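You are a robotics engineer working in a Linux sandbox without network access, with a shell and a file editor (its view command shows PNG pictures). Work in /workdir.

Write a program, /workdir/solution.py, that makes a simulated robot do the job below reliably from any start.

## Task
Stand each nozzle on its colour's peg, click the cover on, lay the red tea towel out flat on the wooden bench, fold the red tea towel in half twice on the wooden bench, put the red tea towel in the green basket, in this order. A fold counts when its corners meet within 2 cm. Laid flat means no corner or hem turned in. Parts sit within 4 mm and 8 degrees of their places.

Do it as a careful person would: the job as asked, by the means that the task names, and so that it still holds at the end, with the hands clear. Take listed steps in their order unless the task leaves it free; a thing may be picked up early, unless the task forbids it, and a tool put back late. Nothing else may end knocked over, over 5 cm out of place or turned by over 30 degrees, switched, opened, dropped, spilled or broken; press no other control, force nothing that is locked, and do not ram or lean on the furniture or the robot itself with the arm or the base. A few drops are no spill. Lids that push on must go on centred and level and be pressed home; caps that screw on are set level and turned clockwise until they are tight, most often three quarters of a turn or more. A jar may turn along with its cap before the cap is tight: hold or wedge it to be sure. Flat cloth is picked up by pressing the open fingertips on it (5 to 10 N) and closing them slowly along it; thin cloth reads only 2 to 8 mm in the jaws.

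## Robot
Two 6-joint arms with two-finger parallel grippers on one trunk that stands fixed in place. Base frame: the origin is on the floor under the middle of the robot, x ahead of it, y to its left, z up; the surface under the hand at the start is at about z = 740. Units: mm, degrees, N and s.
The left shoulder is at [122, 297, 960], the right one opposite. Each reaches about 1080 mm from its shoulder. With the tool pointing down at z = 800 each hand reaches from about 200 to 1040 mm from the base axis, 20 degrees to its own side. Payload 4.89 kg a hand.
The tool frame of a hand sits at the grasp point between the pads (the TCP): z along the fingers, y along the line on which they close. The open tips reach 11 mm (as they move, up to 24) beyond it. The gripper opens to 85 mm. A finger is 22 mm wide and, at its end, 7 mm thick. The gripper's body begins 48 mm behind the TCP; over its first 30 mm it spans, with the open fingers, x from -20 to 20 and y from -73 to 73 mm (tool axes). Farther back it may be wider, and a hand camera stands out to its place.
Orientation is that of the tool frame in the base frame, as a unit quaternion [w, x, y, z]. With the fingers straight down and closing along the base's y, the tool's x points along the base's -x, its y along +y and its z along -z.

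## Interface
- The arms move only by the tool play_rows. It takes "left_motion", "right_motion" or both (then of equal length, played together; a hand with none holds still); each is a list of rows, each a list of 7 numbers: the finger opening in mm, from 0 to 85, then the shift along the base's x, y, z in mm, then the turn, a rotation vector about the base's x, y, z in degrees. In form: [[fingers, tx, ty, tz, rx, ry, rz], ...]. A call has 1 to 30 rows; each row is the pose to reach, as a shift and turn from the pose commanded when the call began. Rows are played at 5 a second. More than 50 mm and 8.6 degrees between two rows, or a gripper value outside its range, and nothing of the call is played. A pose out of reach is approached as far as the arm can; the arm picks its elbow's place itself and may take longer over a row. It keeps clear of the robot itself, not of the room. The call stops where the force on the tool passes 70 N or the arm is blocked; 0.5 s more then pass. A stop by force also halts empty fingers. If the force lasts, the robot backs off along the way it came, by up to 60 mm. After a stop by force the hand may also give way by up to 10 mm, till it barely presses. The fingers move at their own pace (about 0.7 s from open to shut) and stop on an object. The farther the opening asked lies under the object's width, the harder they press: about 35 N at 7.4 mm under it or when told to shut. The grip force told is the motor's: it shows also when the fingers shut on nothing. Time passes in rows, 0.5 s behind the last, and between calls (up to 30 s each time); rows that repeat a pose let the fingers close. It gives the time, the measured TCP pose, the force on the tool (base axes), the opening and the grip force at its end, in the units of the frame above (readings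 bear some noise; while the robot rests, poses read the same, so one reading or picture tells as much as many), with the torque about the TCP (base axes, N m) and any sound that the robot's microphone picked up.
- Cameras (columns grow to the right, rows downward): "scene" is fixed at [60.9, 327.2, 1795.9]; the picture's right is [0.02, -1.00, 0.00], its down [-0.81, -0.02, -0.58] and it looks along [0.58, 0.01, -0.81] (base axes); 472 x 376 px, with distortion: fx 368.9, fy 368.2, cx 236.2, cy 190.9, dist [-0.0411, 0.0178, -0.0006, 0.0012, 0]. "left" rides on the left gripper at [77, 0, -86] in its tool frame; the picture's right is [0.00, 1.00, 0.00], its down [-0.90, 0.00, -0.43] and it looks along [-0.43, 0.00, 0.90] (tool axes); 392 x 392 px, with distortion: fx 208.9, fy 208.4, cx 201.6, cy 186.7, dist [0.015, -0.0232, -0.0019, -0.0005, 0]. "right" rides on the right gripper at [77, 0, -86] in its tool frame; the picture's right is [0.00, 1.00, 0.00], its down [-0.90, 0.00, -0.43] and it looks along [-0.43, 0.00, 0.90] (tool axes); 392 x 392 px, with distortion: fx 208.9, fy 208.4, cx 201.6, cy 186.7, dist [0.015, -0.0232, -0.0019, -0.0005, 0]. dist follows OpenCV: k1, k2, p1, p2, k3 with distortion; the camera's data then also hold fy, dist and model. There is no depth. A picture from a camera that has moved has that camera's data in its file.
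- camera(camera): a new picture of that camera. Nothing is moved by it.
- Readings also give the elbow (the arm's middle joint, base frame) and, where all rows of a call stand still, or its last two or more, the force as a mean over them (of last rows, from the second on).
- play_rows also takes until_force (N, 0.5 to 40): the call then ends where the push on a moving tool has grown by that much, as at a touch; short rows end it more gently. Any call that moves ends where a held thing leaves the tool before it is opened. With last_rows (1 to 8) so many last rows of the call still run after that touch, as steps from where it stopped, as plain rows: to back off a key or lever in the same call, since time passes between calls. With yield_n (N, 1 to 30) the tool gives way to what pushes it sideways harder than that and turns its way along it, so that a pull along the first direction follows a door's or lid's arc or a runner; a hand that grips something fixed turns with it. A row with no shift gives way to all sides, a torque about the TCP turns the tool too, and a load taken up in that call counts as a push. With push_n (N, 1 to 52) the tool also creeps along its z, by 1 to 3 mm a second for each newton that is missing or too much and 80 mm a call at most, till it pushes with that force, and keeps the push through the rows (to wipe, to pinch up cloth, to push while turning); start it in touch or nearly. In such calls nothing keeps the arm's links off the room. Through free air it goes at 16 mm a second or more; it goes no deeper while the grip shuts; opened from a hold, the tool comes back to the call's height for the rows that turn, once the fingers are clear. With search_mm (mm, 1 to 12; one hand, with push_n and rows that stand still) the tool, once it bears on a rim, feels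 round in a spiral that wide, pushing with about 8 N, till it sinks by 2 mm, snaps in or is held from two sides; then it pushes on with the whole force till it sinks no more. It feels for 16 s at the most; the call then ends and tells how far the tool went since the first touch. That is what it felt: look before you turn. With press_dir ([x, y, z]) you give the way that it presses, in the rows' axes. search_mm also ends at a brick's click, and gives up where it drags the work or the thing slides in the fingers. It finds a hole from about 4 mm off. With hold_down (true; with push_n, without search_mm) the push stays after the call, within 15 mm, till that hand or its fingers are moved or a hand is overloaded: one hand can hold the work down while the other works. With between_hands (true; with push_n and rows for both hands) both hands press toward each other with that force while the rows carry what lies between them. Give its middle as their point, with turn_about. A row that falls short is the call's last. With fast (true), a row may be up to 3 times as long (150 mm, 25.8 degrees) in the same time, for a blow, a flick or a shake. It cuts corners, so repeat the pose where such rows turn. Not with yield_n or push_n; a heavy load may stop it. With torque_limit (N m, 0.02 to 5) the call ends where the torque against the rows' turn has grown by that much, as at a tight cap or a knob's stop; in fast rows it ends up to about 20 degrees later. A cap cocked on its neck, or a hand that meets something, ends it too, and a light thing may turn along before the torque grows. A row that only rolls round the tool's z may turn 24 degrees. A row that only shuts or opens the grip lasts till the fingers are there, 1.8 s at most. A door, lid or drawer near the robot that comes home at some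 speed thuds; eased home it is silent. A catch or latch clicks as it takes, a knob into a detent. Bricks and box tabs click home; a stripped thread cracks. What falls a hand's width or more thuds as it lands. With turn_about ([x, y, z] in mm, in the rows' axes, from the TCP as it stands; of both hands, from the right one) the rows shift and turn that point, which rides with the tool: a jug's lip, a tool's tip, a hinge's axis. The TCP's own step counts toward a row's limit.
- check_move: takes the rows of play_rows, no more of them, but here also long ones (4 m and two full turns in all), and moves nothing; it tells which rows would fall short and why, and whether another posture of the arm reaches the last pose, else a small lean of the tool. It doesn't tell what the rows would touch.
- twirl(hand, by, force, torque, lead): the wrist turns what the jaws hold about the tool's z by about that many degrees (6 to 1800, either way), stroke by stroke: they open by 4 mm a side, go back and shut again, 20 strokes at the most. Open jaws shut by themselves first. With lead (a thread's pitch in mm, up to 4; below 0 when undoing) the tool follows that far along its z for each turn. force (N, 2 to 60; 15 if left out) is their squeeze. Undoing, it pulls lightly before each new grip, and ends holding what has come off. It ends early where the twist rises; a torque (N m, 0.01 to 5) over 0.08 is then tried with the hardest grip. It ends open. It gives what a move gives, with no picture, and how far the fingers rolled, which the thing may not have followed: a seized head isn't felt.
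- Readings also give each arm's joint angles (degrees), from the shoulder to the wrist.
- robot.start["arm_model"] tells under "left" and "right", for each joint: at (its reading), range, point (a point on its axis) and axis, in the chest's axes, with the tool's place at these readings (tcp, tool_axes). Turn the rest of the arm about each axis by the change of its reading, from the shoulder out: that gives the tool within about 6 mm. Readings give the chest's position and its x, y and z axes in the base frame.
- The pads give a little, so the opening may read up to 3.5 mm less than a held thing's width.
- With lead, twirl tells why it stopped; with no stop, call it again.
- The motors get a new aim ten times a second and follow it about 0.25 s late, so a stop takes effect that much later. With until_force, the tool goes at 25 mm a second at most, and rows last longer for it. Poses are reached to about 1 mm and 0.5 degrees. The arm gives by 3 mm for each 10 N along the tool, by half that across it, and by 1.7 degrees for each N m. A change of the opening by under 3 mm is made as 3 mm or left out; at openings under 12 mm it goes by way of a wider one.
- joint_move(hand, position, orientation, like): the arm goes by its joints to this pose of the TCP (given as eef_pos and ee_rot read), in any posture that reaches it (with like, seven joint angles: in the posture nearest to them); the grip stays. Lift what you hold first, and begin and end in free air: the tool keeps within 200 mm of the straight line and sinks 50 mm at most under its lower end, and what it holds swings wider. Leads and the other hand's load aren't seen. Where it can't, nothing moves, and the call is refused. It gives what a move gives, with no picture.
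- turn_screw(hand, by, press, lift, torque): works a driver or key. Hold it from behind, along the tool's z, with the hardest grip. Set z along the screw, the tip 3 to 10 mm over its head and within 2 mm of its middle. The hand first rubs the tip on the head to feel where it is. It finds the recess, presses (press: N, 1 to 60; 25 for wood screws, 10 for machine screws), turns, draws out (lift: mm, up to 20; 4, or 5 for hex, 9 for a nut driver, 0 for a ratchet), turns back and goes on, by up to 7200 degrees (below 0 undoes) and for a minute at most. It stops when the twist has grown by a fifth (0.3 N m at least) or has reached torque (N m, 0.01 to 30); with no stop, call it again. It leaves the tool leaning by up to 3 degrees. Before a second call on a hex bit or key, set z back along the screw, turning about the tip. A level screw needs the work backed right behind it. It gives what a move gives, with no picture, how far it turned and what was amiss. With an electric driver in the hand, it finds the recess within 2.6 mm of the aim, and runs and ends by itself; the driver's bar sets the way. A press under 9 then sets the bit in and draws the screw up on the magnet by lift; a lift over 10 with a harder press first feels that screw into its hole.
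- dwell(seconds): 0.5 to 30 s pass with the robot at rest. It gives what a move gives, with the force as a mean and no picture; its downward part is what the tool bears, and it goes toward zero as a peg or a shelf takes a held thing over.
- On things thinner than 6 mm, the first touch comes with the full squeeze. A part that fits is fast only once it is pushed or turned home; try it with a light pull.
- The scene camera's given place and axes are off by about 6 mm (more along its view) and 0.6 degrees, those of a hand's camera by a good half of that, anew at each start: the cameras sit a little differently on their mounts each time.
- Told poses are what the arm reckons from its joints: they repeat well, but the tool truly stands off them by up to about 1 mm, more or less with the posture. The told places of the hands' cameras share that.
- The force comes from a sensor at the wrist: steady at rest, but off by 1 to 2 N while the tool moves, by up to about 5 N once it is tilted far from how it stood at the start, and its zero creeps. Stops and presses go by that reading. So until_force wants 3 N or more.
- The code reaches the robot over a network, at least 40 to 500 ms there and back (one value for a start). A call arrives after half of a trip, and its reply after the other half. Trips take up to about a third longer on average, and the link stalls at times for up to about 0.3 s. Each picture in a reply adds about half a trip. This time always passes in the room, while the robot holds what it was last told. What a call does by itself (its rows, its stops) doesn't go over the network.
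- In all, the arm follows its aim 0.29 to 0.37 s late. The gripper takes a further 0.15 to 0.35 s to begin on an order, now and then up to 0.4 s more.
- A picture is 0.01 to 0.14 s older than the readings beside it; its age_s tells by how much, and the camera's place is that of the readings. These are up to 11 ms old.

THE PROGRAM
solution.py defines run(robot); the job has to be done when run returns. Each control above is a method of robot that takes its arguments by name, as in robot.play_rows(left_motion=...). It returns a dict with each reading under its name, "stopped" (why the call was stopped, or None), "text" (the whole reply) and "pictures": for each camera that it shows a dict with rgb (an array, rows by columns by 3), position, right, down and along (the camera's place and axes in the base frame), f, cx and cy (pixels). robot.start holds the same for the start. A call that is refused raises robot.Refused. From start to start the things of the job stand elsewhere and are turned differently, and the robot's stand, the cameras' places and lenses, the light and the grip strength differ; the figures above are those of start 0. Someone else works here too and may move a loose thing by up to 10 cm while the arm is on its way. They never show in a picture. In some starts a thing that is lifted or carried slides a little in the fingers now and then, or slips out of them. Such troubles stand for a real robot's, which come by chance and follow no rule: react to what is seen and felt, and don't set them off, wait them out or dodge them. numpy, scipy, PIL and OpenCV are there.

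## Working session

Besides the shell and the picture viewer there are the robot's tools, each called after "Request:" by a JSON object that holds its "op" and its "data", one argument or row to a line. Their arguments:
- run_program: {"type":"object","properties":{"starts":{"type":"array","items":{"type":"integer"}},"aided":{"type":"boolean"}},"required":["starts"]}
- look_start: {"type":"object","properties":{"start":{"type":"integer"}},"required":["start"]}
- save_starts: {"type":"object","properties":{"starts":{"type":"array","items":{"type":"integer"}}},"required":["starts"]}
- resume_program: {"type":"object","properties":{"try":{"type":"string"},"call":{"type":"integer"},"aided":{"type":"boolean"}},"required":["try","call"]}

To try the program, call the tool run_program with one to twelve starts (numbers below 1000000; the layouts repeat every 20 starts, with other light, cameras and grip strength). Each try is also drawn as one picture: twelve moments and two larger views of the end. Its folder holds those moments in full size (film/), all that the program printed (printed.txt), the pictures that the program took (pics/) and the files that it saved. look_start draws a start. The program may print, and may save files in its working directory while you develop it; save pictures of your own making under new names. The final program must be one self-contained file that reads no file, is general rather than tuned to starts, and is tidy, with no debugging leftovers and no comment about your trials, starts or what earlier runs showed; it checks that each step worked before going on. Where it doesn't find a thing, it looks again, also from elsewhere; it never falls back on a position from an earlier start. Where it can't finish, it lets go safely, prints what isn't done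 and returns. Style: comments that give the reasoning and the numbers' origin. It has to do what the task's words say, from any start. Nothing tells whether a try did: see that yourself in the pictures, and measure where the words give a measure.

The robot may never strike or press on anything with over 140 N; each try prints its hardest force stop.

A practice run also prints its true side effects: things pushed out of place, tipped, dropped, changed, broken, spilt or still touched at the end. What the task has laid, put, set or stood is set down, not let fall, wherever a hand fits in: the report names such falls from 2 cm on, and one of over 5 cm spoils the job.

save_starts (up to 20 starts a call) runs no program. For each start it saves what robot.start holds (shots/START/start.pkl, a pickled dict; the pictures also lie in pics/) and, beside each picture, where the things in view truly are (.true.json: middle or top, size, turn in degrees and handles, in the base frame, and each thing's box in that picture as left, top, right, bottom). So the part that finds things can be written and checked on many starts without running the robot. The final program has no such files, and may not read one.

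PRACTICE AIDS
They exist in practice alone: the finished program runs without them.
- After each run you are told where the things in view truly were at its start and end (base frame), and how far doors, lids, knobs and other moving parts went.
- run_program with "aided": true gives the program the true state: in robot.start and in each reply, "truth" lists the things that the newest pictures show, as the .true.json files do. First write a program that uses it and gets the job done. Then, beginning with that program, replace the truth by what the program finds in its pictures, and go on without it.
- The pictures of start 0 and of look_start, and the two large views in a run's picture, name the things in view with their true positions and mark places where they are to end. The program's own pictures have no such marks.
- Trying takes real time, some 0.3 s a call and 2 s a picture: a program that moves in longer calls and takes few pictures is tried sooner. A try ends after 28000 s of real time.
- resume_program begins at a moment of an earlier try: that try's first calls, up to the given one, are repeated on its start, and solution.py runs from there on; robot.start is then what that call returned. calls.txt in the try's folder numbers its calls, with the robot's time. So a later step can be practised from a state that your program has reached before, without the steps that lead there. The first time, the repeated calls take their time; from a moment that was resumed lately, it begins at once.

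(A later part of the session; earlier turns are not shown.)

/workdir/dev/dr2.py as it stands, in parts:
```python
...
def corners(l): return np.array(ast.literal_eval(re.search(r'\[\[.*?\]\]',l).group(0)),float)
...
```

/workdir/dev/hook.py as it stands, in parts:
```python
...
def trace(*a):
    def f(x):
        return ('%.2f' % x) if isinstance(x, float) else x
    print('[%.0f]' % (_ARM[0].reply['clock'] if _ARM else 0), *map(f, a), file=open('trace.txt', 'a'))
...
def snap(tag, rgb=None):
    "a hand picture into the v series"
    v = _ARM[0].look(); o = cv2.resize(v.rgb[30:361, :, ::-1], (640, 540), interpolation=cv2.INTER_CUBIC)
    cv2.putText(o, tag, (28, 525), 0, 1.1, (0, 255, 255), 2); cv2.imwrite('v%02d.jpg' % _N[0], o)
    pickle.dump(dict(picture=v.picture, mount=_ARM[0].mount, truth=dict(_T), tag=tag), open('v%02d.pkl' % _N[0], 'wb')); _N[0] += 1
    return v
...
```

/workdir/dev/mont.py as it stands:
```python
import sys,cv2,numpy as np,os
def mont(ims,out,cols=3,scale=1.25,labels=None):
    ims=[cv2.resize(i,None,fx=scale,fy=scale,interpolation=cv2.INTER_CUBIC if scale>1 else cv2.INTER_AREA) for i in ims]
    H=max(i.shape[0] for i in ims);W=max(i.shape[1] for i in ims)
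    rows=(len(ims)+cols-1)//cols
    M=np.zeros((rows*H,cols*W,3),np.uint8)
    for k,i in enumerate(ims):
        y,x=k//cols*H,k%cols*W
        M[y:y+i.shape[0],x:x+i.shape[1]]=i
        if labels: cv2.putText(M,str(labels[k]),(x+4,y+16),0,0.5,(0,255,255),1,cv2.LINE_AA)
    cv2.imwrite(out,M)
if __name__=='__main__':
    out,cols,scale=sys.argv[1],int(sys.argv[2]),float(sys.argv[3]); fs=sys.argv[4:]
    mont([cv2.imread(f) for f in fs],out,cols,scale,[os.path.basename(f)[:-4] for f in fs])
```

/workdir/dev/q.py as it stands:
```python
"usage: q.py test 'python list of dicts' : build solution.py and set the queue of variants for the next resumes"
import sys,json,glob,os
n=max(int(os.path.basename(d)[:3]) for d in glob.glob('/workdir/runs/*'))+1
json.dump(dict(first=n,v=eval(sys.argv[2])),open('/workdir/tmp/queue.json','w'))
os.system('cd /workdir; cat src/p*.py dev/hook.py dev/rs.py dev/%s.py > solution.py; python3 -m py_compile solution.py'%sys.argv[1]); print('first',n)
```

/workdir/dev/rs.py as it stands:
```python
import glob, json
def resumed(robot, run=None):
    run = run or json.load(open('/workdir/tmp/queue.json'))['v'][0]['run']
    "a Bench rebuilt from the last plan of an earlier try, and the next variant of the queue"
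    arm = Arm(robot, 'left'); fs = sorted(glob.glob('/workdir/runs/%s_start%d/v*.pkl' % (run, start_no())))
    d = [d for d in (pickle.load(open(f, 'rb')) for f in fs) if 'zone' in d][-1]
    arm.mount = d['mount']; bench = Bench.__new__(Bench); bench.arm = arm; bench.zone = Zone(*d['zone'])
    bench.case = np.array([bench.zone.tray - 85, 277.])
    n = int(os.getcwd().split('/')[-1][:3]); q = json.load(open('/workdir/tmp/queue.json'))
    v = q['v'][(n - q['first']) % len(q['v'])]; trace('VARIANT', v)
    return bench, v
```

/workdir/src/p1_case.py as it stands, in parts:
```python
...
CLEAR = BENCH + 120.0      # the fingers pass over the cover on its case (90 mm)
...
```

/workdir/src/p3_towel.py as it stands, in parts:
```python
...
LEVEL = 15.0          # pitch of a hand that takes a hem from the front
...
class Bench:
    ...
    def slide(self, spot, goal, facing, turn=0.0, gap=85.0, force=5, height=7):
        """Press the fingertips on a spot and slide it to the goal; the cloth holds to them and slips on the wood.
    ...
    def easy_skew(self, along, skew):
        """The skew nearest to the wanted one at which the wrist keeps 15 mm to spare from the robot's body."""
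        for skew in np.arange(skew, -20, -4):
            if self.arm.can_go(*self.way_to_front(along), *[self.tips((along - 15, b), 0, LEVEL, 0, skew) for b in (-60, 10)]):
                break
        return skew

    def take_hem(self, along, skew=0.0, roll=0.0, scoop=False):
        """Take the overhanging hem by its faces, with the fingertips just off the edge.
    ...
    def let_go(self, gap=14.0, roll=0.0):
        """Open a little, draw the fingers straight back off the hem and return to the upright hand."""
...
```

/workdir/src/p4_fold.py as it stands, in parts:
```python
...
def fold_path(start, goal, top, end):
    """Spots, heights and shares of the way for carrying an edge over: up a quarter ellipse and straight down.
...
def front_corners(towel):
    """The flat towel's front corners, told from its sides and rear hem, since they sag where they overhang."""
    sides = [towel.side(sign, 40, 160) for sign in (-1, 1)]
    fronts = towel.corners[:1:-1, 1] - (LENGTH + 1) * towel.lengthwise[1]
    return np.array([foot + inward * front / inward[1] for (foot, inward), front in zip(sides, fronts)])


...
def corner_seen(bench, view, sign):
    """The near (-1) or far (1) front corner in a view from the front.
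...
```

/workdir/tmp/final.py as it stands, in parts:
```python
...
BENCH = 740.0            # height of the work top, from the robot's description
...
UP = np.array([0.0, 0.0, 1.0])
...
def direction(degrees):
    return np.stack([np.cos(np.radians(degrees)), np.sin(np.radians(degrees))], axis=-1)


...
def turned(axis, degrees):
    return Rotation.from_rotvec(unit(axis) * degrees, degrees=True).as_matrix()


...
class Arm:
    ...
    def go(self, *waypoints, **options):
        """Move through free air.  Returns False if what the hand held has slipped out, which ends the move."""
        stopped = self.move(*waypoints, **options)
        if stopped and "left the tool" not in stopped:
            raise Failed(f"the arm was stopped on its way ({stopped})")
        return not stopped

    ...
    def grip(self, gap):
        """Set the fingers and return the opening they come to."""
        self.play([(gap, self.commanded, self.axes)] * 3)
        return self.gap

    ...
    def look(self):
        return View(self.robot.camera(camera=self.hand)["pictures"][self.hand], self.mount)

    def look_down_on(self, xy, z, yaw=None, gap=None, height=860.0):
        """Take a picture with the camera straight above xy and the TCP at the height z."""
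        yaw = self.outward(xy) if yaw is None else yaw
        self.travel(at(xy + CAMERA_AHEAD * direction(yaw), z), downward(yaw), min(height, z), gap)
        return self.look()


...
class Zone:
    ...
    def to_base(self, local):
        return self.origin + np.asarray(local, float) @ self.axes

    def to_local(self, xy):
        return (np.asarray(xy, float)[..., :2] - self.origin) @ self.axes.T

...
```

```bash
cd /workdir && grep -n "front \|turn_test\|hem \|flat?" runs/107_start78/trace.txt | cut -c1-150 | head -30; sed -n '128,150p' runs/107_start78/calls.txt | cut -c1-140; ls runs/107_start78/v*.jpg | wc -l
```

```text
18:[121] flat? 91.07 26.22 37.67
22:[134] flat? 95.71 28.27 34.95
26:[145] flat? 97.42 25.59 35.87
33:[201] flat? 86.55 88.80 105.17
37:[217] flat? 99.94 5.51 4.48
38:[217] front [-102.4    4.4  183.6   37.8]
41:[230] front [-116.3   26.1  176.5   23.9]
44:[243] front [-119.    35.5  172.9   26.9]
47:[257] front [-117.9  -12.1  173.4   -5.8]
50:[270] front [-121.5   -0.4  169.7   -9. ]
53:[283] front [-120.7   -9.6  170.2  -14. ]
56:[296] front [-122.3   -2.9  167.1  -12. ]
59:[313] TOWEL 19 turn_test [[184, 417], [-103, 425], [-126, -10], [168, -12]] [1, 1, 6, -1] 0.98 11 seen 0.035 90 62 [[82, 31], [86, -15], [166, -10]
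60:[328] hem 157.00 1.50 [-1.3  2.1  2.4]
61:[335] TOWEL 20 turn_test [[155, 281], [-83, 395], [-168, -15], [-131, 1]] [1, 1, -26, 116] 0.59 117 seen 0.087 176 89 [[-15, -12], [8, 34], [-154, 
62:[338] TOWEL 21 turn_test [[135, 252], [-88, 377], [-204, -18], [-174, -5]] [1, 1, -35, 115] 0.56 116 seen 0.085 167 94 [[-37, 0], [-44, 34], [-181,
63:[341] TOWEL 22 turn_test [[123, 238], [-93, 370], [-210, -10], [-208, -13]] [1, 1, -43, 40] 0.54 41 seen 0.020 88 67 [[-222, -24], [-157, -43], [-1
69:[380] flat? 92.99 22.72 28.95
73:[392] flat? 97.46 18.21 31.38
77:[405] flat? 100.19 5.86 3.96
78:[405] front [-148.7   14.   142.1   17. ]
81:[418] front [-151.8   24.6  140.7   18.9]
84:[432] front [-151.8  -10.4  142.4  -16. ]
85:[436] TOWEL 30 turn_test [[154, 416], [-133, 423], [-155, -13], [139, -15]] [1, 1, 4, -6] 1.00 8 seen 0.035 86 68 [[137, -18], [140, 49], [58, 29],
86:[451] hem 128.00 1.50 [-2.3  2.8  1. ]
87:[458] TOWEL 31 turn_test [[159, 267], [-97, 392], [-208, -13], [-160, -1]] [1, 1, -20, 54] 0.64 54 seen 0.049 113 80 [[-92, -25], [-107, 43], [-182
88:[461] TOWEL 32 turn_test [[125, 227], [-100, 379], [-221, -8], [-213, -7]] [1, 1, -27, 53] 0.56 53 seen 0.024 83 71 [[-221, -13], [-157, -34], [-13
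89:[463] TOWEL 33 turn_test [[117, 216], [-104, 370], [-232, -8], [-226, -12]] [1, 1, -30, 44] 0.55 44 seen 0.014 57 57 [[-233, -16], [-178, -39], [-1
90:[465] SHORT turn_test a place was out of reach [12.6  1.2 20.8] [-63.8, 22.5, 0.0, 159.7, 169.2, 40.8, -17.2] _elbow: [-52.1, -445.9, 1368.7] left 
91:[465] CRASH e 1738, in run |     turn_test(bench, far_corner_out(bench, bench.draw_in(towel, 0)), *v) |     ~~~~~~~~~^^^^^^^^^^^^^^^^^^^^^^^^^^^^^^
128 321.4 s play_rows
129 324.2 s play_rows
130 327.6 s play_rows
131 334.6 s play_rows
132 334.9 s camera
133 337.6 s play_rows
134 337.9 s camera
135 341.4 s play_rows
136 341.7 s camera
137 344.0 s play_rows
138 344.4 s camera
139 351.4 s play_rows
140 353.4 s play_rows
141 355.5 s play_rows
142 357.3 s play_rows
143 363.8 s play_rows
144 366.5 s play_rows
145 366.8 s camera
146 370.7 s play_rows
147 375.6 s play_rows
148 376.9 s play_rows
149 380.4 s play_rows
150 380.7 s camera
34
```

```bash
cd /workdir && grep -n " 43[0-9]\.[0-9] s" runs/107_start78/calls.txt; cat > dev/g17.py <<'E'
def truth(bench):
    w = _T['red tea towel']; return np.c_[bench.zone.to_local(w['own_corners']), np.array(w['own_corners'])[:, 2] - 740]

def slacken(bench, towel, v):
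    c0, c1 = towel.corners[2], towel.corners[3]
    if v.get('mode', 'arc') == 'arc':
        spot = c0 + v.get('at', [-55, -25])
        goal = c1 + turned(UP, -v['deg'])[:2, :2] @ (spot - c1)
        bench.slide(spot, goal, direction(90), -v['deg'])
    else:
        spot = c0 + v.get('at', [-22, -22])
        bench.slide(spot, spot + v['by'], direction(90), gap=0)

def turn_test(bench, front, v):
    arm, tips = bench.arm, bench.tips
    top, end, bulge = v.get('top', 105), v.get('end', 35), v.get('bulge', 0)
    towel = bench.towel(); T0 = truth(bench)
    if v.get('deg') or v.get('by'):
        slacken(bench, towel, v); bench.towel(); trace('PRE', (truth(bench) - T0).round().astype(int).tolist())
    view = arm.look_down_on(bench.zone.to_base(front[1] - [40, 80]), BENCH + 75, bench.zone.along, 60, CLEAR + 60)
    far = corner_seen(bench, view, 1)
    far[1] = (far[1] + 2 * front[1, 1]) / 3
    arm.go((arm.commanded + 90 * UP, None), rest=0)
    skew = bench.easy_skew(front[0, 0], 8)
    start = bench.take_hem(far[0] - 9, roll=-180)
    if start is None: return
    mirrored = (start - far) * [-1, 1] + [-3, 3.5 - 0.3 * skew]
    arch = [tips(spot - [0, bulge * np.interp(share, [0.3, 0.75, 1], [0, 1, 0])], height, np.interp(share, [0.7, 1], [LEVEL, 45]), skew * share, roll=-180 * (1 - share))
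            for spot, height, share in fold_path(start, front[0] + mirrored + [v.get('short', 14), 2], top, end)]
    arm.go(*arch, step=25, rest=2)
    before = corner_seen(bench, arm.look(), -1); T1 = truth(bench)
    arm.go(tips(before + mirrored, end - 2, 45, skew), step=10, rest=2)
    corner = corner_seen(bench, arm.look(), -1); T2 = truth(bench)
    near = int(np.argmin(T0[:, 0] + T0[:, 1])); farc = int(np.argmax(T0[:, 0] - T0[:, 1])); rear = int(np.argmax(T0[:, 0] + T0[:, 1])); c1 = 6 - near - farc - rear
    trace('EXP', 'c2', T0[near], 'drag', (T1 - T0)[near, :2], (T2 - T1)[near, :2], 'c0', (T2 - T0)[rear, :2], 'c1', (T2 - T0)[c1, :2])
    arm.go(tips(corner + mirrored, 15, 20, skew), step=10)
    snap('turned'); T4 = truth(bench)
    arm.grip(14)
    arm.go(tips(corner + mirrored - [15, 16], 16, 20, skew - 4), step=8, rest=0)
    bench.let_go(14)
    bench.towel(); T5 = truth(bench)
    trace('EXP2', 'held', T4[farc] - T4[near], 'free', T5[farc] - T5[near])

@guarded
def run(robot):
    bench, v = resumed(robot)
    turn_test(bench, front_corners(bench.towel()), v)
E
python3 dev/q.py g17 "[dict(run='107',deg=22), dict(run='107',mode='line',by=[-25,-120]), dict(run='107',deg=30)]"
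```

```text
169:169 431.5 s play_rows
170:170 431.8 s camera
171:171 435.7 s play_rows
172:172 436.0 s camera
173:173 437.8 s play_rows
174:174 438.1 s check_move
first 108
```

Request:
{"op": "resume_program", "data": {
  "try": "107_start78",
  "call": 170,
  "aided": true
}}

```text
start 78: the program ran to its end; ended at 504 s after 29 calls; force stops 0; side effects: none; picture: runs/108_start78/film.png
truly, at the start (base frame, mm): red piping nozzle middle [477.0, 197.0, 766.0], turned -135.0 degrees; orange piping nozzle middle [368.0, 222.0, 766.0], turned -135.0 degrees; yellow piping nozzle middle [544.0, 130.0, 766.0], turned -135.0 degrees; green piping nozzle middle [410.0, 264.0, 766.0], turned -135.0 degrees; blue piping nozzle middle [502.0, 88.0, 766.0], turned -135.0 degrees; purple piping nozzle middle [435.0, 155.0, 766.0], turned -135.0 degrees; case cover middle [504.0, 334.0, 784.0], turned -135.0 degrees; red tea towel middle [741.0, 460.0, 759.0], its own corners [[838.0, 461.0, 741.0], [822.0, 387.0, 741.0], [622.0, 502.0, 741.0], [749.0, 606.0, 741.0]], 26% lying open; wooden bench top [890.0, 327.0, 740.0], turned -135.0 degrees; towel basket top [974.0, 676.0, 744.0], turned -159.0 degrees; nozzle leaflet middle [891.0, -49.0, 873.0], turned -139.0 degrees; nozzle case middle [614.0, 224.0, 765.0], turned -135.0 degrees; nozzle tray middle [511.0, 231.0, 746.0], turned -135.0 degrees
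truly, at the end (base frame, mm): red piping nozzle middle [477.0, 197.0, 766.0], turned -135.0 degrees; orange piping nozzle middle [368.0, 222.0, 766.0], turned -135.0 degrees; yellow piping nozzle middle [544.0, 130.0, 766.0], turned -135.0 degrees; green piping nozzle middle [410.0, 264.0, 766.0], turned -135.0 degrees; blue piping nozzle middle [502.0, 88.0, 766.0], turned -135.0 degrees; purple piping nozzle middle [435.0, 155.0, 766.0], turned -135.0 degrees; case cover middle [504.0, 334.0, 784.0], turned -135.0 degrees; red tea towel middle [683.0, 437.0, 744.0], its own corners [[883.0, 508.0, 741.0], [814.0, 229.0, 741.0], [464.0, 481.0, 729.0], [467.0, 485.0, 755.0]], 62% lying open; wooden bench top [890.0, 327.0, 740.0], turned -135.0 degrees; towel basket top [983.0, 683.0, 744.0], turned -159.0 degrees; nozzle case middle [614.0, 224.0, 765.0], turned -135.0 degrees
```

Request:
{"op": "resume_program", "data": {
  "try": "107_start78",
  "call": 170,
  "aided": true
}}

```text
start 78: the program ran to its end; ended at 496 s after 29 calls; force stops 0; side effects: none; picture: runs/109_start78/film.png
truly, at the start (base frame, mm): red piping nozzle middle [477.0, 197.0, 766.0], turned -135.0 degrees; orange piping nozzle middle [368.0, 222.0, 766.0], turned -135.0 degrees; yellow piping nozzle middle [544.0, 130.0, 766.0], turned -135.0 degrees; green piping nozzle middle [410.0, 264.0, 766.0], turned -135.0 degrees; blue piping nozzle middle [502.0, 88.0, 766.0], turned -135.0 degrees; purple piping nozzle middle [435.0, 155.0, 766.0], turned -135.0 degrees; case cover middle [504.0, 334.0, 784.0], turned -135.0 degrees; red tea towel middle [741.0, 460.0, 759.0], its own corners [[838.0, 461.0, 741.0], [822.0, 387.0, 741.0], [622.0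, 502.0, 741.0], [749.0, 606.0, 741.0]], 26% lying open; wooden bench top [890.0, 327.0, 740.0], turned -135.0 degrees; towel basket top [974.0, 676.0, 744.0], turned -159.0 degrees; nozzle leaflet middle [891.0, -49.0, 873.0], turned -139.0 degrees; nozzle case middle [614.0, 224.0, 765.0], turned -135.0 degrees; nozzle tray middle [511.0, 231.0, 746.0], turned -135.0 degrees
truly, at the end (base frame, mm): red piping nozzle middle [477.0, 197.0, 766.0], turned -135.0 degrees; orange piping nozzle middle [368.0, 222.0, 766.0], turned -135.0 degrees; yellow piping nozzle middle [544.0, 130.0, 766.0], turned -135.0 degrees; green piping nozzle middle [410.0, 264.0, 766.0], turned -135.0 degrees; blue piping nozzle middle [502.0, 88.0, 766.0], turned -135.0 degrees; purple piping nozzle middle [435.0, 155.0, 766.0], turned -135.0 degrees; case cover middle [504.0, 334.0, 784.0], turned -135.0 degrees; red tea towel middle [689.0, 442.0, 746.0], its own corners [[885.0, 521.0, 741.0], [827.0, 240.0, 741.0], [472.0, 491.0, 736.0], [471.0, 487.0, 757.0]], 61% lying open; wooden bench top [890.0, 327.0, 740.0], turned -135.0 degrees; towel basket top [983.0, 683.0, 744.0], turned -159.0 degrees; nozzle case middle [614.0, 224.0, 765.0], turned -135.0 degrees
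```

Request:
{"op": "resume_program", "data": {
  "try": "107_start78",
  "call": 170,
  "aided": true
}}

```text
start 78: the program ran to its end; ended at 496 s after 30 calls; force stops 0; side effects: none; picture: runs/110_start78/film.png
truly, at the start (base frame, mm): red piping nozzle middle [477.0, 197.0, 766.0], turned -135.0 degrees; orange piping nozzle middle [368.0, 222.0, 766.0], turned -135.0 degrees; yellow piping nozzle middle [544.0, 130.0, 766.0], turned -135.0 degrees; green piping nozzle middle [410.0, 264.0, 766.0], turned -135.0 degrees; blue piping nozzle middle [502.0, 88.0, 766.0], turned -135.0 degrees; purple piping nozzle middle [435.0, 155.0, 766.0], turned -135.0 degrees; case cover middle [504.0, 334.0, 784.0], turned -135.0 degrees; red tea towel middle [741.0, 460.0, 759.0], its own corners [[838.0, 461.0, 741.0], [822.0, 387.0, 741.0], [622.0, 502.0, 741.0], [749.0, 606.0, 741.0]], 26% lying open; wooden bench top [890.0, 327.0, 740.0], turned -135.0 degrees; towel basket top [974.0, 676.0, 744.0], turned -159.0 degrees; nozzle leaflet middle [891.0, -49.0, 873.0], turned -139.0 degrees; nozzle case middle [614.0, 224.0, 765.0], turned -135.0 degrees; nozzle tray middle [511.0, 231.0, 746.0], turned -135.0 degrees
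truly, at the end (base frame, mm): red piping nozzle middle [477.0, 197.0, 766.0], turned -135.0 degrees; orange piping nozzle middle [368.0, 222.0, 766.0], turned -135.0 degrees; yellow piping nozzle middle [544.0, 130.0, 766.0], turned -135.0 degrees; green piping nozzle middle [410.0, 264.0, 766.0], turned -135.0 degrees; blue piping nozzle middle [502.0, 88.0, 766.0], turned -135.0 degrees; purple piping nozzle middle [435.0, 155.0, 766.0], turned -135.0 degrees; case cover middle [504.0, 334.0, 784.0], turned -135.0 degrees; red tea towel middle [682.0, 438.0, 745.0], its own corners [[879.0, 502.0, 741.0], [817.0, 232.0, 741.0], [467.0, 485.0, 731.0], [469.0, 486.0, 755.0]], 60% lying open; wooden bench top [890.0, 327.0, 740.0], turned -135.0 degrees; towel basket top [983.0, 683.0, 744.0], turned -159.0 degrees; nozzle case middle [614.0, 224.0, 765.0], turned -135.0 degrees
```

```bash
cd /workdir; grep -h "VARIANT\|PRE\|EXP\|CRASH" runs/10[89]_*/trace.txt runs/110_*/trace.txt | cut -c1-300; python3 dev/mont.py tmp/m.jpg 4 0.55 $(for r in 108 109 110; do ls runs/${r}_start78/v0[1356].jpg; done)
```

```text
[432] VARIANT {'run': '107', 'deg': 22}
[449] PRE [[-16, -95, 0], [10, -6, 0], [1, -2, -1], [1, -1, 0]]
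[487] EXP c2 [-154.7  -12.7    4. ] drag [-18.4  -2.8] [-8.5  1.4] c0 [ -22.4 -149.1] c1 [ 16.2 -10.7]
[503] EXP2 held [-2.8  1.4 30. ] free [ 4.9 -0.7 26. ]
[432] VARIANT {'run': '107', 'mode': 'line', 'by': [-25, -120]}
[451] PRE [[-1, -129, 0], [29, -5, 0], [0, 0, 0], [1, -1, 0]]
[479] EXP c2 [-154.7  -12.7    4. ] drag [-17.   -1.4] [-3.5  0.7] c0 [ -13.9 -159.1] c1 [33.2 -9.3]
[496] EXP2 held [-9.9  2.9 25. ] free [-3.5  2.1 21. ]
[432] VARIANT {'run': '107', 'deg': 30}
[450] PRE [[-37, -141, 0], [21, -7, 0], [1, -1, 0], [1, 0, 3]]
[480] EXP c2 [-154.7  -12.7    4. ] drag [-14.9  -2.1] [-7.8  0.7] c0 [ -33.7 -143.4] c1 [ 19.8 -10. ]
[496] EXP2 held [-3.5  2.1 29. ] free [ 2.1  0.7 24. ]
```

View /workdir/tmp/m.jpg

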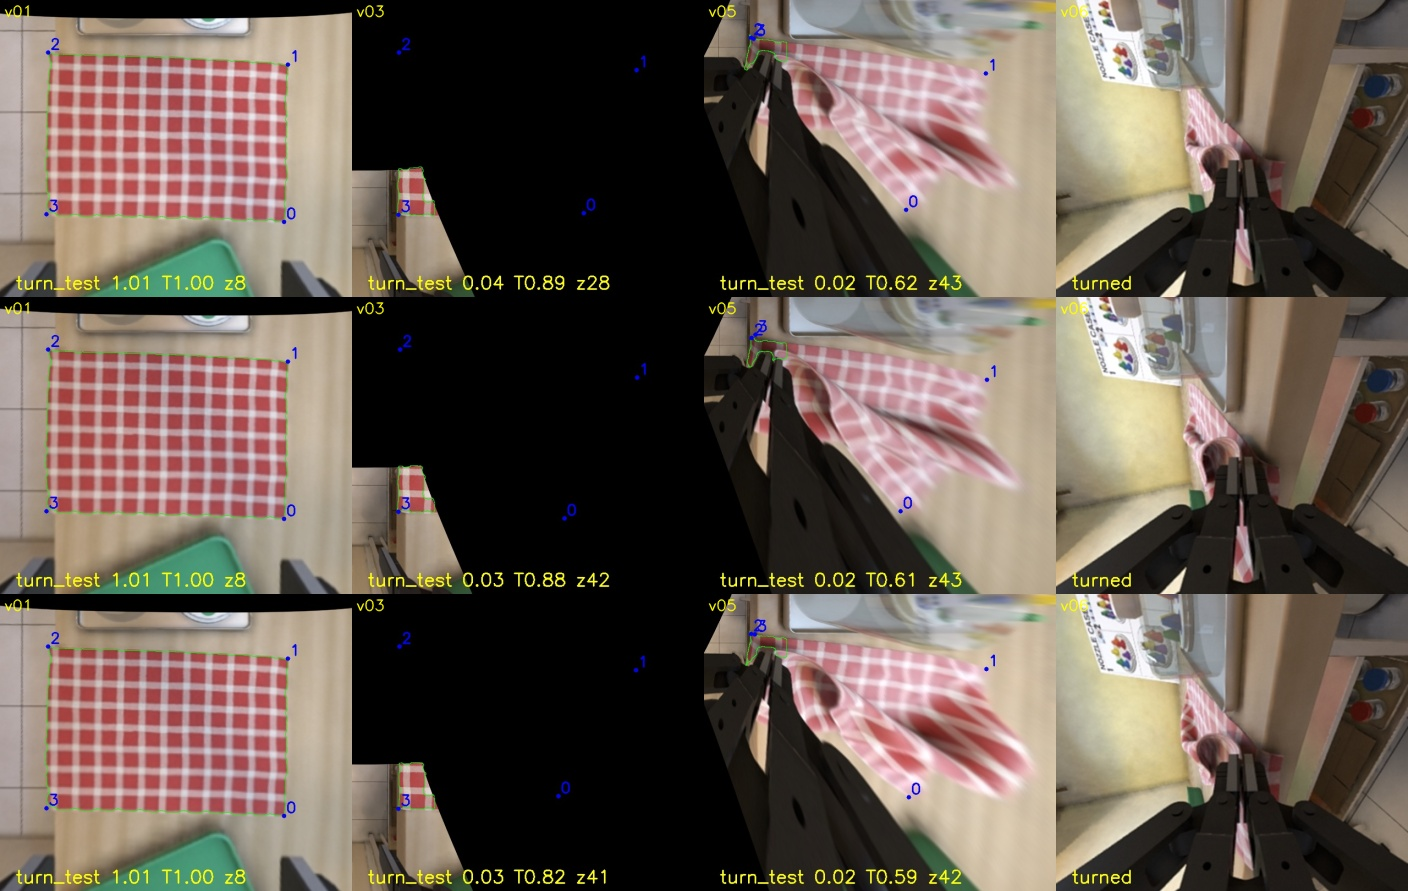

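```bash
cd /workdir && python3 dev/mont.py tmp/m.jpg 3 0.7 $(for v in 2 7; do for r in 108 109 110; do ls runs/${r}_start78/v0$v.jpg; done; done)
```

```text
(no output)
```

View /workdir/tmp/m.jpg

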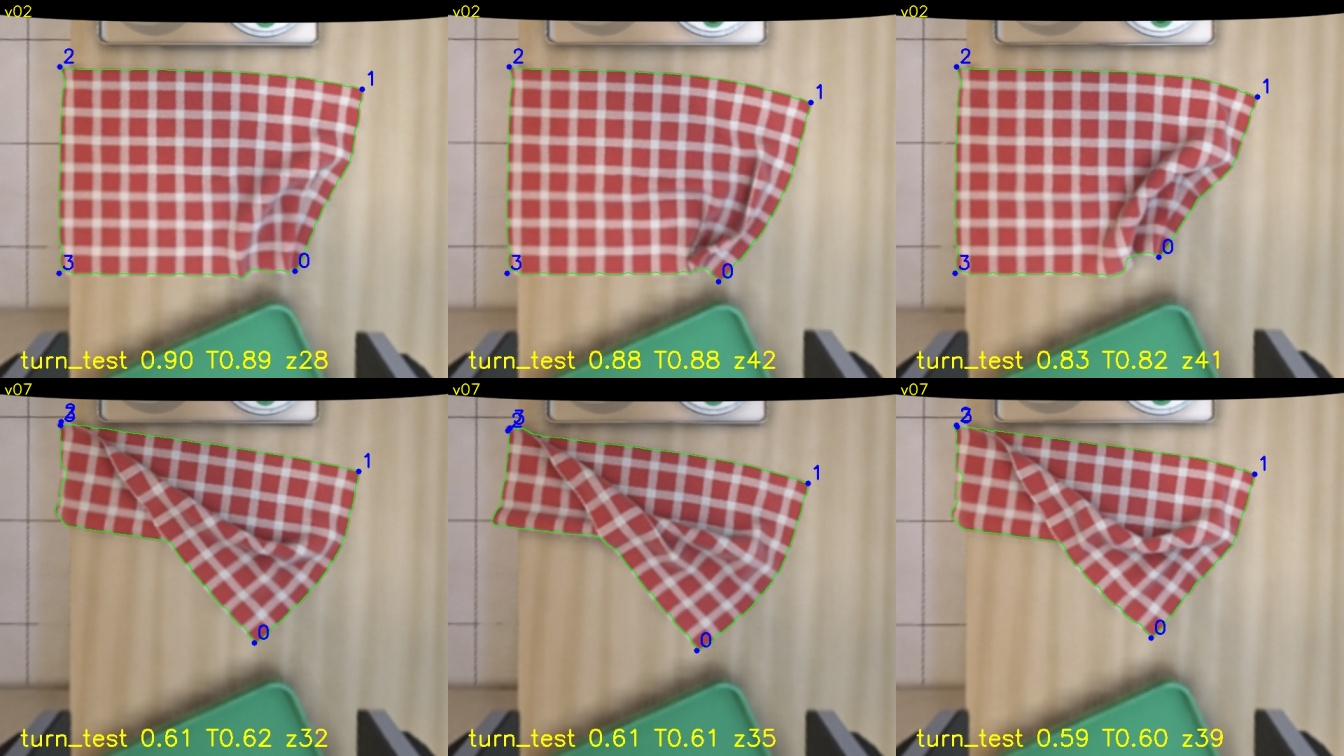

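```bash
cd /workdir && python3 dev/q.py g17 "[dict(run='107',mode='line',by=[-50,-160]), dict(run='107',mode='line',by=[-35,-120],top=125,end=70), dict(run='107',mode='line',by=[-35,-120],bulge=20), dict(run='107',mode='line',by=[-80,-110])]"
```

```text
first 111
```

Request:
{"op": "resume_program", "data": {
  "try": "107_start78",
  "call": 170,
  "aided": true
}}

```text
start 78: the program ran to its end; ended at 498 s after 29 calls; force stops 0; side effects: none; picture: runs/111_start78/film.png
truly, at the start (base frame, mm): red piping nozzle middle [477.0, 197.0, 766.0], turned -135.0 degrees; orange piping nozzle middle [368.0, 222.0, 766.0], turned -135.0 degrees; yellow piping nozzle middle [544.0, 130.0, 766.0], turned -135.0 degrees; green piping nozzle middle [410.0, 264.0, 766.0], turned -135.0 degrees; blue piping nozzle middle [502.0, 88.0, 766.0], turned -135.0 degrees; purple piping nozzle middle [435.0, 155.0, 766.0], turned -135.0 degrees; case cover middle [504.0, 334.0, 784.0], turned -135.0 degrees; red tea towel middle [741.0, 460.0, 759.0], its own corners [[838.0, 461.0, 741.0], [822.0, 387.0, 741.0], [622.0, 502.0, 741.0], [749.0, 606.0, 741.0]], 26% lying open; wooden bench top [890.0, 327.0, 740.0], turned -135.0 degrees; towel basket top [974.0, 676.0, 744.0], turned -159.0 degrees; nozzle leaflet middle [891.0, -49.0, 873.0], turned -139.0 degrees; nozzle case middle [614.0, 224.0, 765.0], turned -135.0 degrees; nozzle tray middle [511.0, 231.0, 746.0], turned -135.0 degrees
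truly, at the end (base frame, mm): red piping nozzle middle [477.0, 197.0, 766.0], turned -135.0 degrees; orange piping nozzle middle [368.0, 222.0, 766.0], turned -135.0 degrees; yellow piping nozzle middle [544.0, 130.0, 766.0], turned -135.0 degrees; green piping nozzle middle [410.0, 264.0, 766.0], turned -135.0 degrees; blue piping nozzle middle [502.0, 88.0, 766.0], turned -135.0 degrees; purple piping nozzle middle [435.0, 155.0, 766.0], turned -135.0 degrees; case cover middle [504.0, 334.0, 784.0], turned -135.0 degrees; red tea towel middle [681.0, 449.0, 746.0], its own corners [[869.0, 538.0, 741.0], [830.0, 254.0, 741.0], [471.0, 488.0, 728.0], [464.0, 492.0, 754.0]], 61% lying open; wooden bench top [890.0, 327.0, 740.0], turned -135.0 degrees; towel basket top [983.0, 683.0, 744.0], turned -159.0 degrees; nozzle case middle [614.0, 224.0, 765.0], turned -135.0 degrees
```

Request:
{"op": "resume_program", "data": {
  "try": "107_start78",
  "call": 170,
  "aided": true
}}

```text
start 78: the program ran to its end; ended at 497 s after 29 calls; force stops 0; side effects: none; picture: runs/112_start78/film.png
truly, at the start (base frame, mm): red piping nozzle middle [477.0, 197.0, 766.0], turned -135.0 degrees; orange piping nozzle middle [368.0, 222.0, 766.0], turned -135.0 degrees; yellow piping nozzle middle [544.0, 130.0, 766.0], turned -135.0 degrees; green piping nozzle middle [410.0, 264.0, 766.0], turned -135.0 degrees; blue piping nozzle middle [502.0, 88.0, 766.0], turned -135.0 degrees; purple piping nozzle middle [435.0, 155.0, 766.0], turned -135.0 degrees; case cover middle [504.0, 334.0, 784.0], turned -135.0 degrees; red tea towel middle [741.0, 460.0, 759.0], its own corners [[838.0, 461.0, 741.0], [822.0, 387.0, 741.0], [622.0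, 502.0, 741.0], [749.0, 606.0, 741.0]], 26% lying open; wooden bench top [890.0, 327.0, 740.0], turned -135.0 degrees; towel basket top [974.0, 676.0, 744.0], turned -159.0 degrees; nozzle leaflet middle [891.0, -49.0, 873.0], turned -139.0 degrees; nozzle case middle [614.0, 224.0, 765.0], turned -135.0 degrees; nozzle tray middle [511.0, 231.0, 746.0], turned -135.0 degrees
truly, at the end (base frame, mm): red piping nozzle middle [477.0, 197.0, 766.0], turned -135.0 degrees; orange piping nozzle middle [368.0, 222.0, 766.0], turned -135.0 degrees; yellow piping nozzle middle [544.0, 130.0, 766.0], turned -135.0 degrees; green piping nozzle middle [410.0, 264.0, 766.0], turned -135.0 degrees; blue piping nozzle middle [502.0, 88.0, 766.0], turned -135.0 degrees; purple piping nozzle middle [435.0, 155.0, 766.0], turned -135.0 degrees; case cover middle [504.0, 334.0, 784.0], turned -135.0 degrees; red tea towel middle [666.0, 443.0, 744.0], its own corners [[857.0, 519.0, 741.0], [805.0, 252.0, 741.0], [452.0, 471.0, 714.0], [449.0, 469.0, 755.0]], 58% lying open; wooden bench top [890.0, 327.0, 740.0], turned -135.0 degrees; towel basket top [983.0, 683.0, 744.0], turned -159.0 degrees; nozzle case middle [614.0, 224.0, 765.0], turned -135.0 degrees
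```

Request:
{"op": "resume_program", "data": {
  "try": "107_start78",
  "call": 170,
  "aided": true
}}

```text
start 78: the program ran to its end; ended at 497 s after 29 calls; force stops 0; side effects: none; picture: runs/113_start78/film.png
truly, at the start (base frame, mm): red piping nozzle middle [477.0, 197.0, 766.0], turned -135.0 degrees; orange piping nozzle middle [368.0, 222.0, 766.0], turned -135.0 degrees; yellow piping nozzle middle [544.0, 130.0, 766.0], turned -135.0 degrees; green piping nozzle middle [410.0, 264.0, 766.0], turned -135.0 degrees; blue piping nozzle middle [502.0, 88.0, 766.0], turned -135.0 degrees; purple piping nozzle middle [435.0, 155.0, 766.0], turned -135.0 degrees; case cover middle [504.0, 334.0, 784.0], turned -135.0 degrees; red tea towel middle [741.0, 460.0, 759.0], its own corners [[838.0, 461.0, 741.0], [822.0, 387.0, 741.0], [622.0, 502.0, 741.0], [749.0, 606.0, 741.0]], 26% lying open; wooden bench top [890.0, 327.0, 740.0], turned -135.0 degrees; towel basket top [974.0, 676.0, 744.0], turned -159.0 degrees; nozzle leaflet middle [891.0, -49.0, 873.0], turned -139.0 degrees; nozzle case middle [614.0, 224.0, 765.0], turned -135.0 degrees; nozzle tray middle [511.0, 231.0, 746.0], turned -135.0 degrees
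truly, at the end (base frame, mm): red piping nozzle middle [477.0, 197.0, 766.0], turned -135.0 degrees; orange piping nozzle middle [368.0, 222.0, 766.0], turned -135.0 degrees; yellow piping nozzle middle [544.0, 130.0, 766.0], turned -135.0 degrees; green piping nozzle middle [410.0, 264.0, 766.0], turned -135.0 degrees; blue piping nozzle middle [502.0, 88.0, 766.0], turned -135.0 degrees; purple piping nozzle middle [435.0, 155.0, 766.0], turned -135.0 degrees; case cover middle [504.0, 334.0, 784.0], turned -135.0 degrees; red tea towel middle [680.0, 443.0, 746.0], its own corners [[872.0, 528.0, 741.0], [826.0, 247.0, 741.0], [464.0, 480.0, 729.0], [460.0, 478.0, 756.0]], 60% lying open; wooden bench top [890.0, 327.0, 740.0], turned -135.0 degrees; towel basket top [983.0, 683.0, 744.0], turned -159.0 degrees; nozzle case middle [614.0, 224.0, 765.0], turned -135.0 degrees
```

Request:
{"op": "resume_program", "data": {
  "try": "107_start78",
  "call": 170,
  "aided": true
}}

```text
start 78: the program ran to its end; ended at 496 s after 29 calls; force stops 0; side effects: none; picture: runs/114_start78/film.png
truly, at the start (base frame, mm): red piping nozzle middle [477.0, 197.0, 766.0], turned -135.0 degrees; orange piping nozzle middle [368.0, 222.0, 766.0], turned -135.0 degrees; yellow piping nozzle middle [544.0, 130.0, 766.0], turned -135.0 degrees; green piping nozzle middle [410.0, 264.0, 766.0], turned -135.0 degrees; blue piping nozzle middle [502.0, 88.0, 766.0], turned -135.0 degrees; purple piping nozzle middle [435.0, 155.0, 766.0], turned -135.0 degrees; case cover middle [504.0, 334.0, 784.0], turned -135.0 degrees; red tea towel middle [741.0, 460.0, 759.0], its own corners [[838.0, 461.0, 741.0], [822.0, 387.0, 741.0], [622.0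, 502.0, 741.0], [749.0, 606.0, 741.0]], 26% lying open; wooden bench top [890.0, 327.0, 740.0], turned -135.0 degrees; towel basket top [974.0, 676.0, 744.0], turned -159.0 degrees; nozzle leaflet middle [891.0, -49.0, 873.0], turned -139.0 degrees; nozzle case middle [614.0, 224.0, 765.0], turned -135.0 degrees; nozzle tray middle [511.0, 231.0, 746.0], turned -135.0 degrees
truly, at the end (base frame, mm): red piping nozzle middle [477.0, 197.0, 766.0], turned -135.0 degrees; orange piping nozzle middle [368.0, 222.0, 766.0], turned -135.0 degrees; yellow piping nozzle middle [544.0, 130.0, 766.0], turned -135.0 degrees; green piping nozzle middle [410.0, 264.0, 766.0], turned -135.0 degrees; blue piping nozzle middle [502.0, 88.0, 766.0], turned -135.0 degrees; purple piping nozzle middle [435.0, 155.0, 766.0], turned -135.0 degrees; case cover middle [504.0, 334.0, 784.0], turned -135.0 degrees; red tea towel middle [675.0, 435.0, 746.0], its own corners [[851.0, 484.0, 741.0], [807.0, 237.0, 741.0], [453.0, 482.0, 726.0], [461.0, 476.0, 746.0]], 56% lying open; wooden bench top [890.0, 327.0, 740.0], turned -135.0 degrees; towel basket top [983.0, 683.0, 744.0], turned -159.0 degrees; nozzle case middle [614.0, 224.0, 765.0], turned -135.0 degrees
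```

```bash
cd /workdir; grep -h "VARIANT\|PRE\|EXP\|CRASH" runs/11[1-4]_*/trace.txt | cut -c1-300; python3 dev/mont.py tmp/m.jpg 4 0.55 $(for v in 2 7; do for r in 111 112 113 114; do ls runs/${r}_start78/v0$v.jpg; done; done)
```

```text
[432] VARIANT {'run': '107', 'mode': 'line', 'by': [-50, -160]}
[451] PRE [[-27, -189, 0], [46, -15, 0], [-11, -2, -14], [-10, -3, -11]]
[481] EXP c2 [-154.7  -12.7    4. ] drag [-19.1  -2.1] [-2.8  0. ] c0 [ -11.2 -181.7] c1 [ 45.2 -17.1]
[497] EXP2 held [-9.9 -2.8 35. ] free [-2.1 -7.8 26. ]
[432] VARIANT {'run': '107', 'mode': 'line', 'by': [-35, -120], 'top': 125, 'end': 70}
[450] PRE [[-12, -140, 0], [28, -5, 0], [1, -1, 0], [0, 0, 0]]
[480] EXP c2 [-154.7  -12.7    4. ] drag [-36.8  -7. ] [-10.6   5. ] c0 [ -35.2 -178.8] c1 [ 26.1 -33.3]
[497] EXP2 held [-7.8  0.7 46. ] free [-3.5 -0.7 41. ]
[432] VARIANT {'run': '107', 'mode': 'line', 'by': [-35, -120], 'bulge': 20}
[450] PRE [[-10, -137, 0], [28, -6, 0], [1, -1, 0], [0, 0, 0]]
[480] EXP c2 [-154.7  -12.7    4. ] drag [-29.   -0.6] [-3.5  0.7] c0 [ -16.8 -171.8] c1 [ 37.4 -15. ]
[496] EXP2 held [-10.6   2.2  30. ] free [-4.2 -1.4 27. ]
[432] VARIANT {'run': '107', 'mode': 'line', 'by': [-80, -110]}
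[451] PRE [[-58, -122, 0], [13, -4, 0], [0, -3, -3], [1, 1, 4]]
[479] EXP c2 [-154.7  -12.7    4. ] drag [-13.4  -2.1] [-17.   -4.2] c0 [ -62.  -144.8] c1 [ 17.6 -16.3]
[496] EXP2 held [ 0.7  6.4 33. ] free [ 1.4  9.9 20. ]
```

View /workdir/tmp/m.jpg

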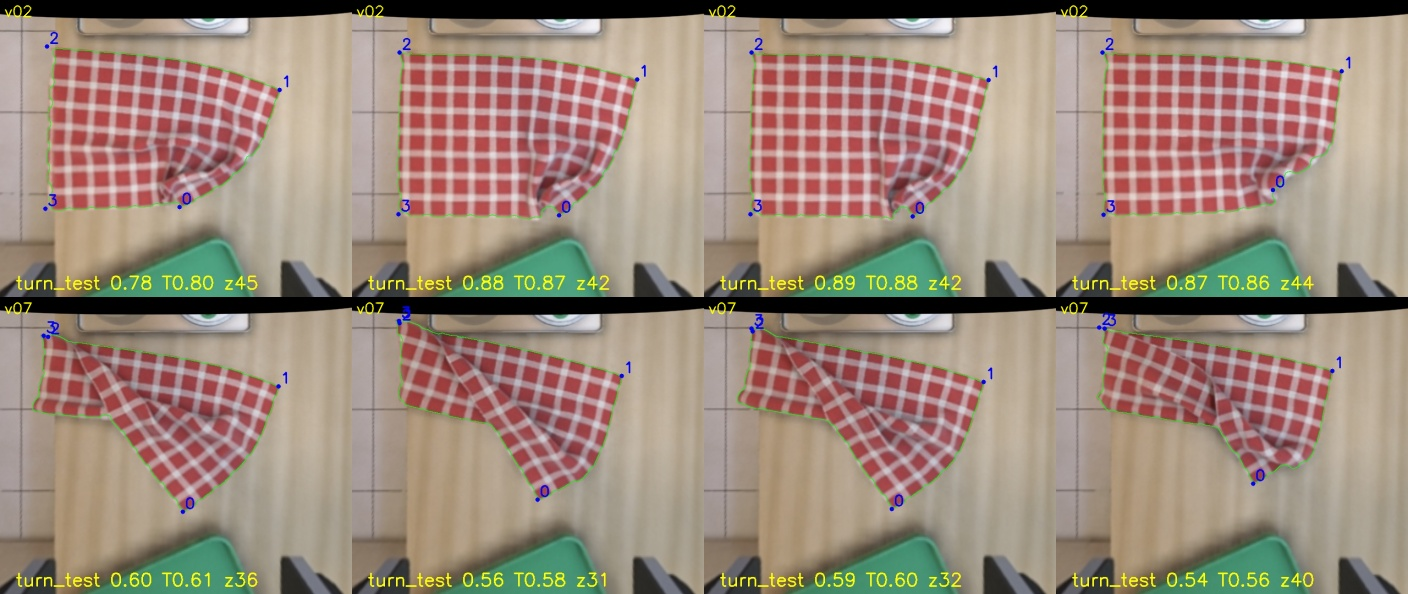

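```bash
cd /workdir && ls runs/107_start87/v3*.jpg; python3 dev/mont.py tmp/m.jpg 4 0.55 runs/107_start87/v3[01].jpg runs/107_start83/v3[2-8].jpg runs/107_start68/v1[5-8].jpg; grep -n "pull\|flat?\|UNDO\|lags" runs/107_start83/trace.txt | tail -12 | cut -c1-160
```

```text
runs/107_start87/v30.jpg
runs/107_start87/v31.jpg
61:[336] flat? 65.01 104.65 168.95
62:[336] lags [-14.4 -45.3 167.7  51.6]
65:[353] flat? 99.18 5.79 4.71
87:[477] UNDO
89:[480] flat? 92.00 29.21 45.95
90:[480] lags [-21.    1.5  24.5  20.5]
93:[495] flat? 94.38 24.40 43.57
94:[495] lags [ 0.5  6.  -1.6 15.9]
97:[506] flat? 97.61 24.77 29.60
98:[523] pull [-127.   37.] [np.float64(-127.0), np.float64(-70.0)] True 2.30
100:[540] pull [31. 30.] [np.float64(127.0), np.float64(-70.0)] False 0.00
102:[560] pull [15. 14.] [np.float64(127.0), np.float64(-70.0)] True 2.00
```

View /workdir/tmp/m.jpg

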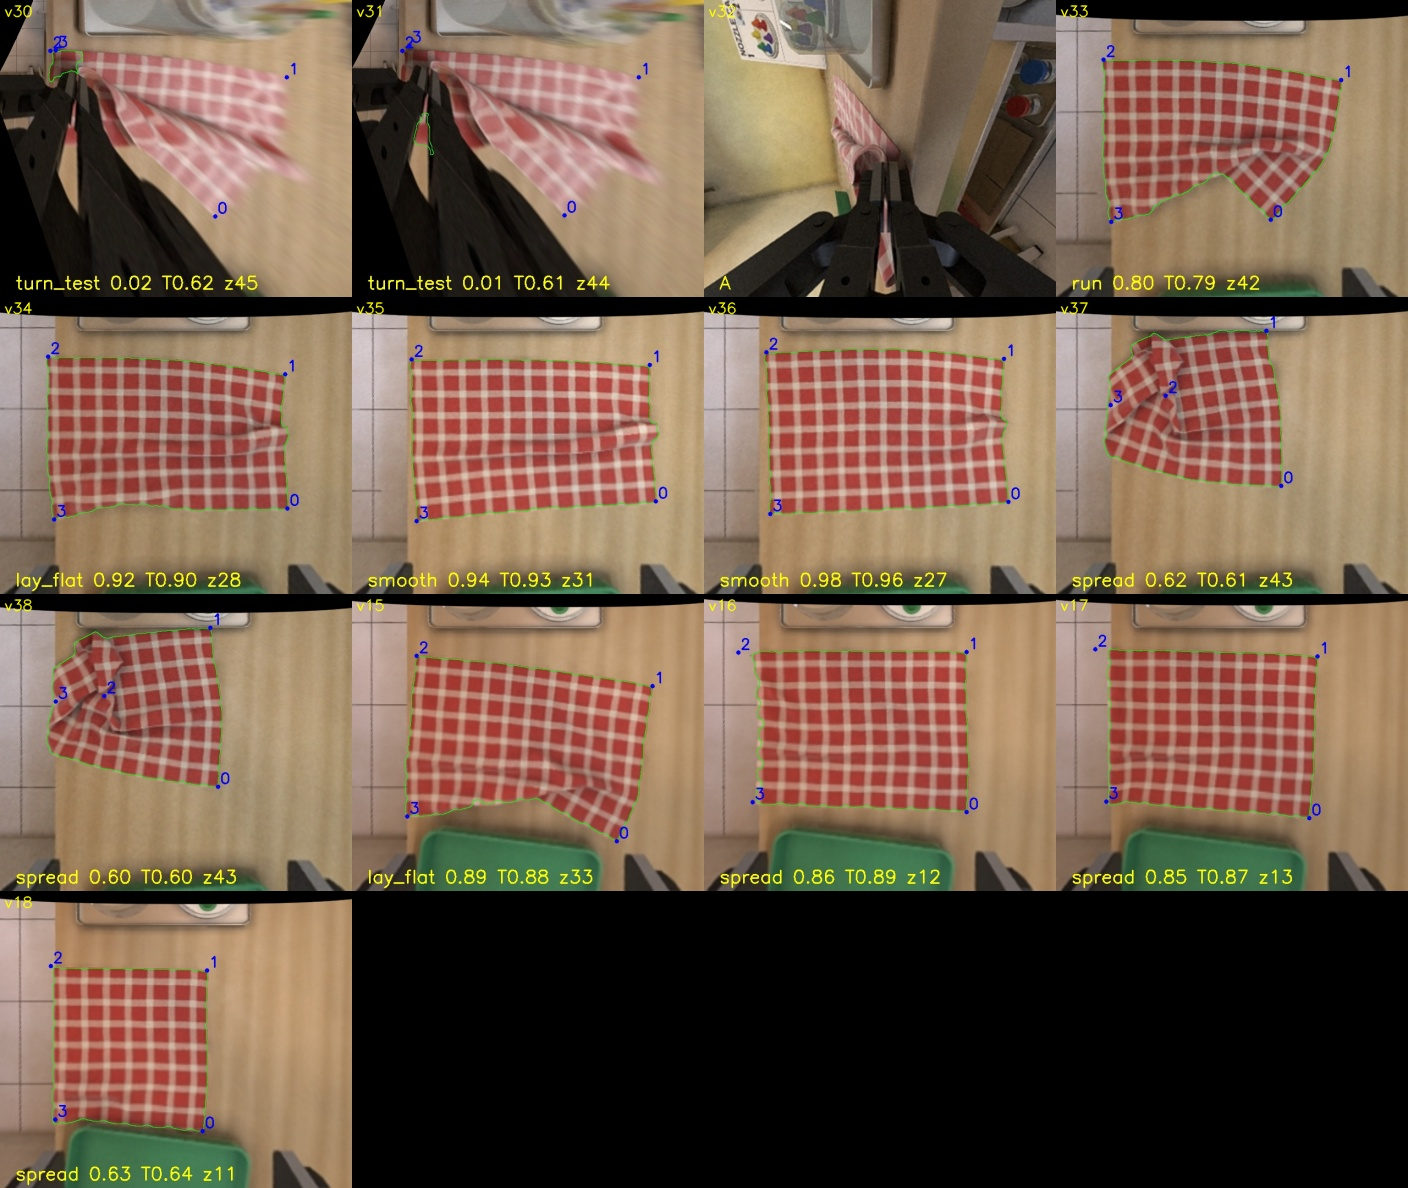

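```bash
cd /workdir && cat > dev/lf2.py <<'E'
import sys,glob
for r in sys.argv[1:]:
  for d in sorted(glob.glob(f'runs/{r}_start*'),key=lambda d:int(d.split('start')[-1])):
    out=[]
    for l in open(d+'/trace.txt'):
        w=l.split()
        if len(w)<2: continue
        if w[1]=='pull': out.append('P' if 'True' in l else 'p')
        elif w[1]=='flat?': out.append('%.0f/%.0f/%.0f'%tuple(map(float,w[2:5])))
        elif w[1]=='front': break
    print(d[5:].replace('_start','/').ljust(7),*out)
E
python3 dev/lf2.py 104 106 107
```

```text
104/67  P P 97/28/32 98/27/34 98/27/34 P P 88/88/101 99/8/12 100/9/9 100/5/5
104/68 
104/69  P p P 98/20/24 100/5/5
104/70  P P 79/72/115 98/8/6
104/71  P P 96/17/18 99/7/11 100/5/7
104/72  P P 78/71/120 98/9/7
104/73  P P 78/68/114 98/8/7 99/12/10 99/10/8 99/12/10 99/6/5
104/74  P P 78/73/119 98/10/7 99/12/11 99/10/6
104/75  P P 71/70/122 88/60/68 98/12/11 99/8/6
104/76  P P 95/30/24 99/9/15 100/8/8 100/6/5
104/77  P P 96/14/20 100/7/6
104/78 
106/68  P P 97/12/14 100/3/5
106/78  P P 97/27/32 98/29/34 98/27/34 P P 81/78/107 99/7/7
106/79  P P 74/78/125 92/25/30 98/15/11 99/11/7 99/8/5
106/80  P P 97/13/16 100/5/7
106/81  P P 98/6/10 100/6/7
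106/82  P P 96/21/21 99/6/9 99/6/9 99/6/9 99/7/8 99/6/8 100/7/7
106/83  P P 75/71/117 88/55/62 99/15/14 100/8/6
106/84  P P 96/33/33 97/28/35 97/27/36 P p P 86/84/102 98/10/12 99/10/10 100/7/6
106/85  P P 74/71/128 96/13/13 98/13/12 99/10/8 99/10/7 99/7/4
106/86  P P 95/27/23 99/9/15 100/8/7
106/87  P P 98/10/15 100/4/5
106/88  P P 96/16/20 99/8/8 100/4/5
107/60  P P 94/30/24 99/7/11 100/7/7
107/63  P P 97/15/21 100/5/5
107/65  P p P 74/72/123 96/15/14 99/12/11 99/9/6
107/68  P P 95/26/26 100/7/6
107/72  P p P 77/73/128 98/10/7 98/14/11 99/10/7 100/10/8 100/6/4
107/75  P P 77/65/106 97/9/9 99/10/10 100/8/6
107/78  P P 91/26/38 96/28/35 97/26/36 P P 87/89/105 100/6/4
107/79  P P 96/15/20 100/4/6
107/82  P P 96/13/18 99/4/4
107/83  P P 76/80/111 89/49/62 98/14/13 100/9/7 100/10/8 100/7/4
107/87  P P 76/68/107 89/54/64 98/13/12 99/10/6
107/88  P P 95/27/23 98/12/16 100/4/6
```

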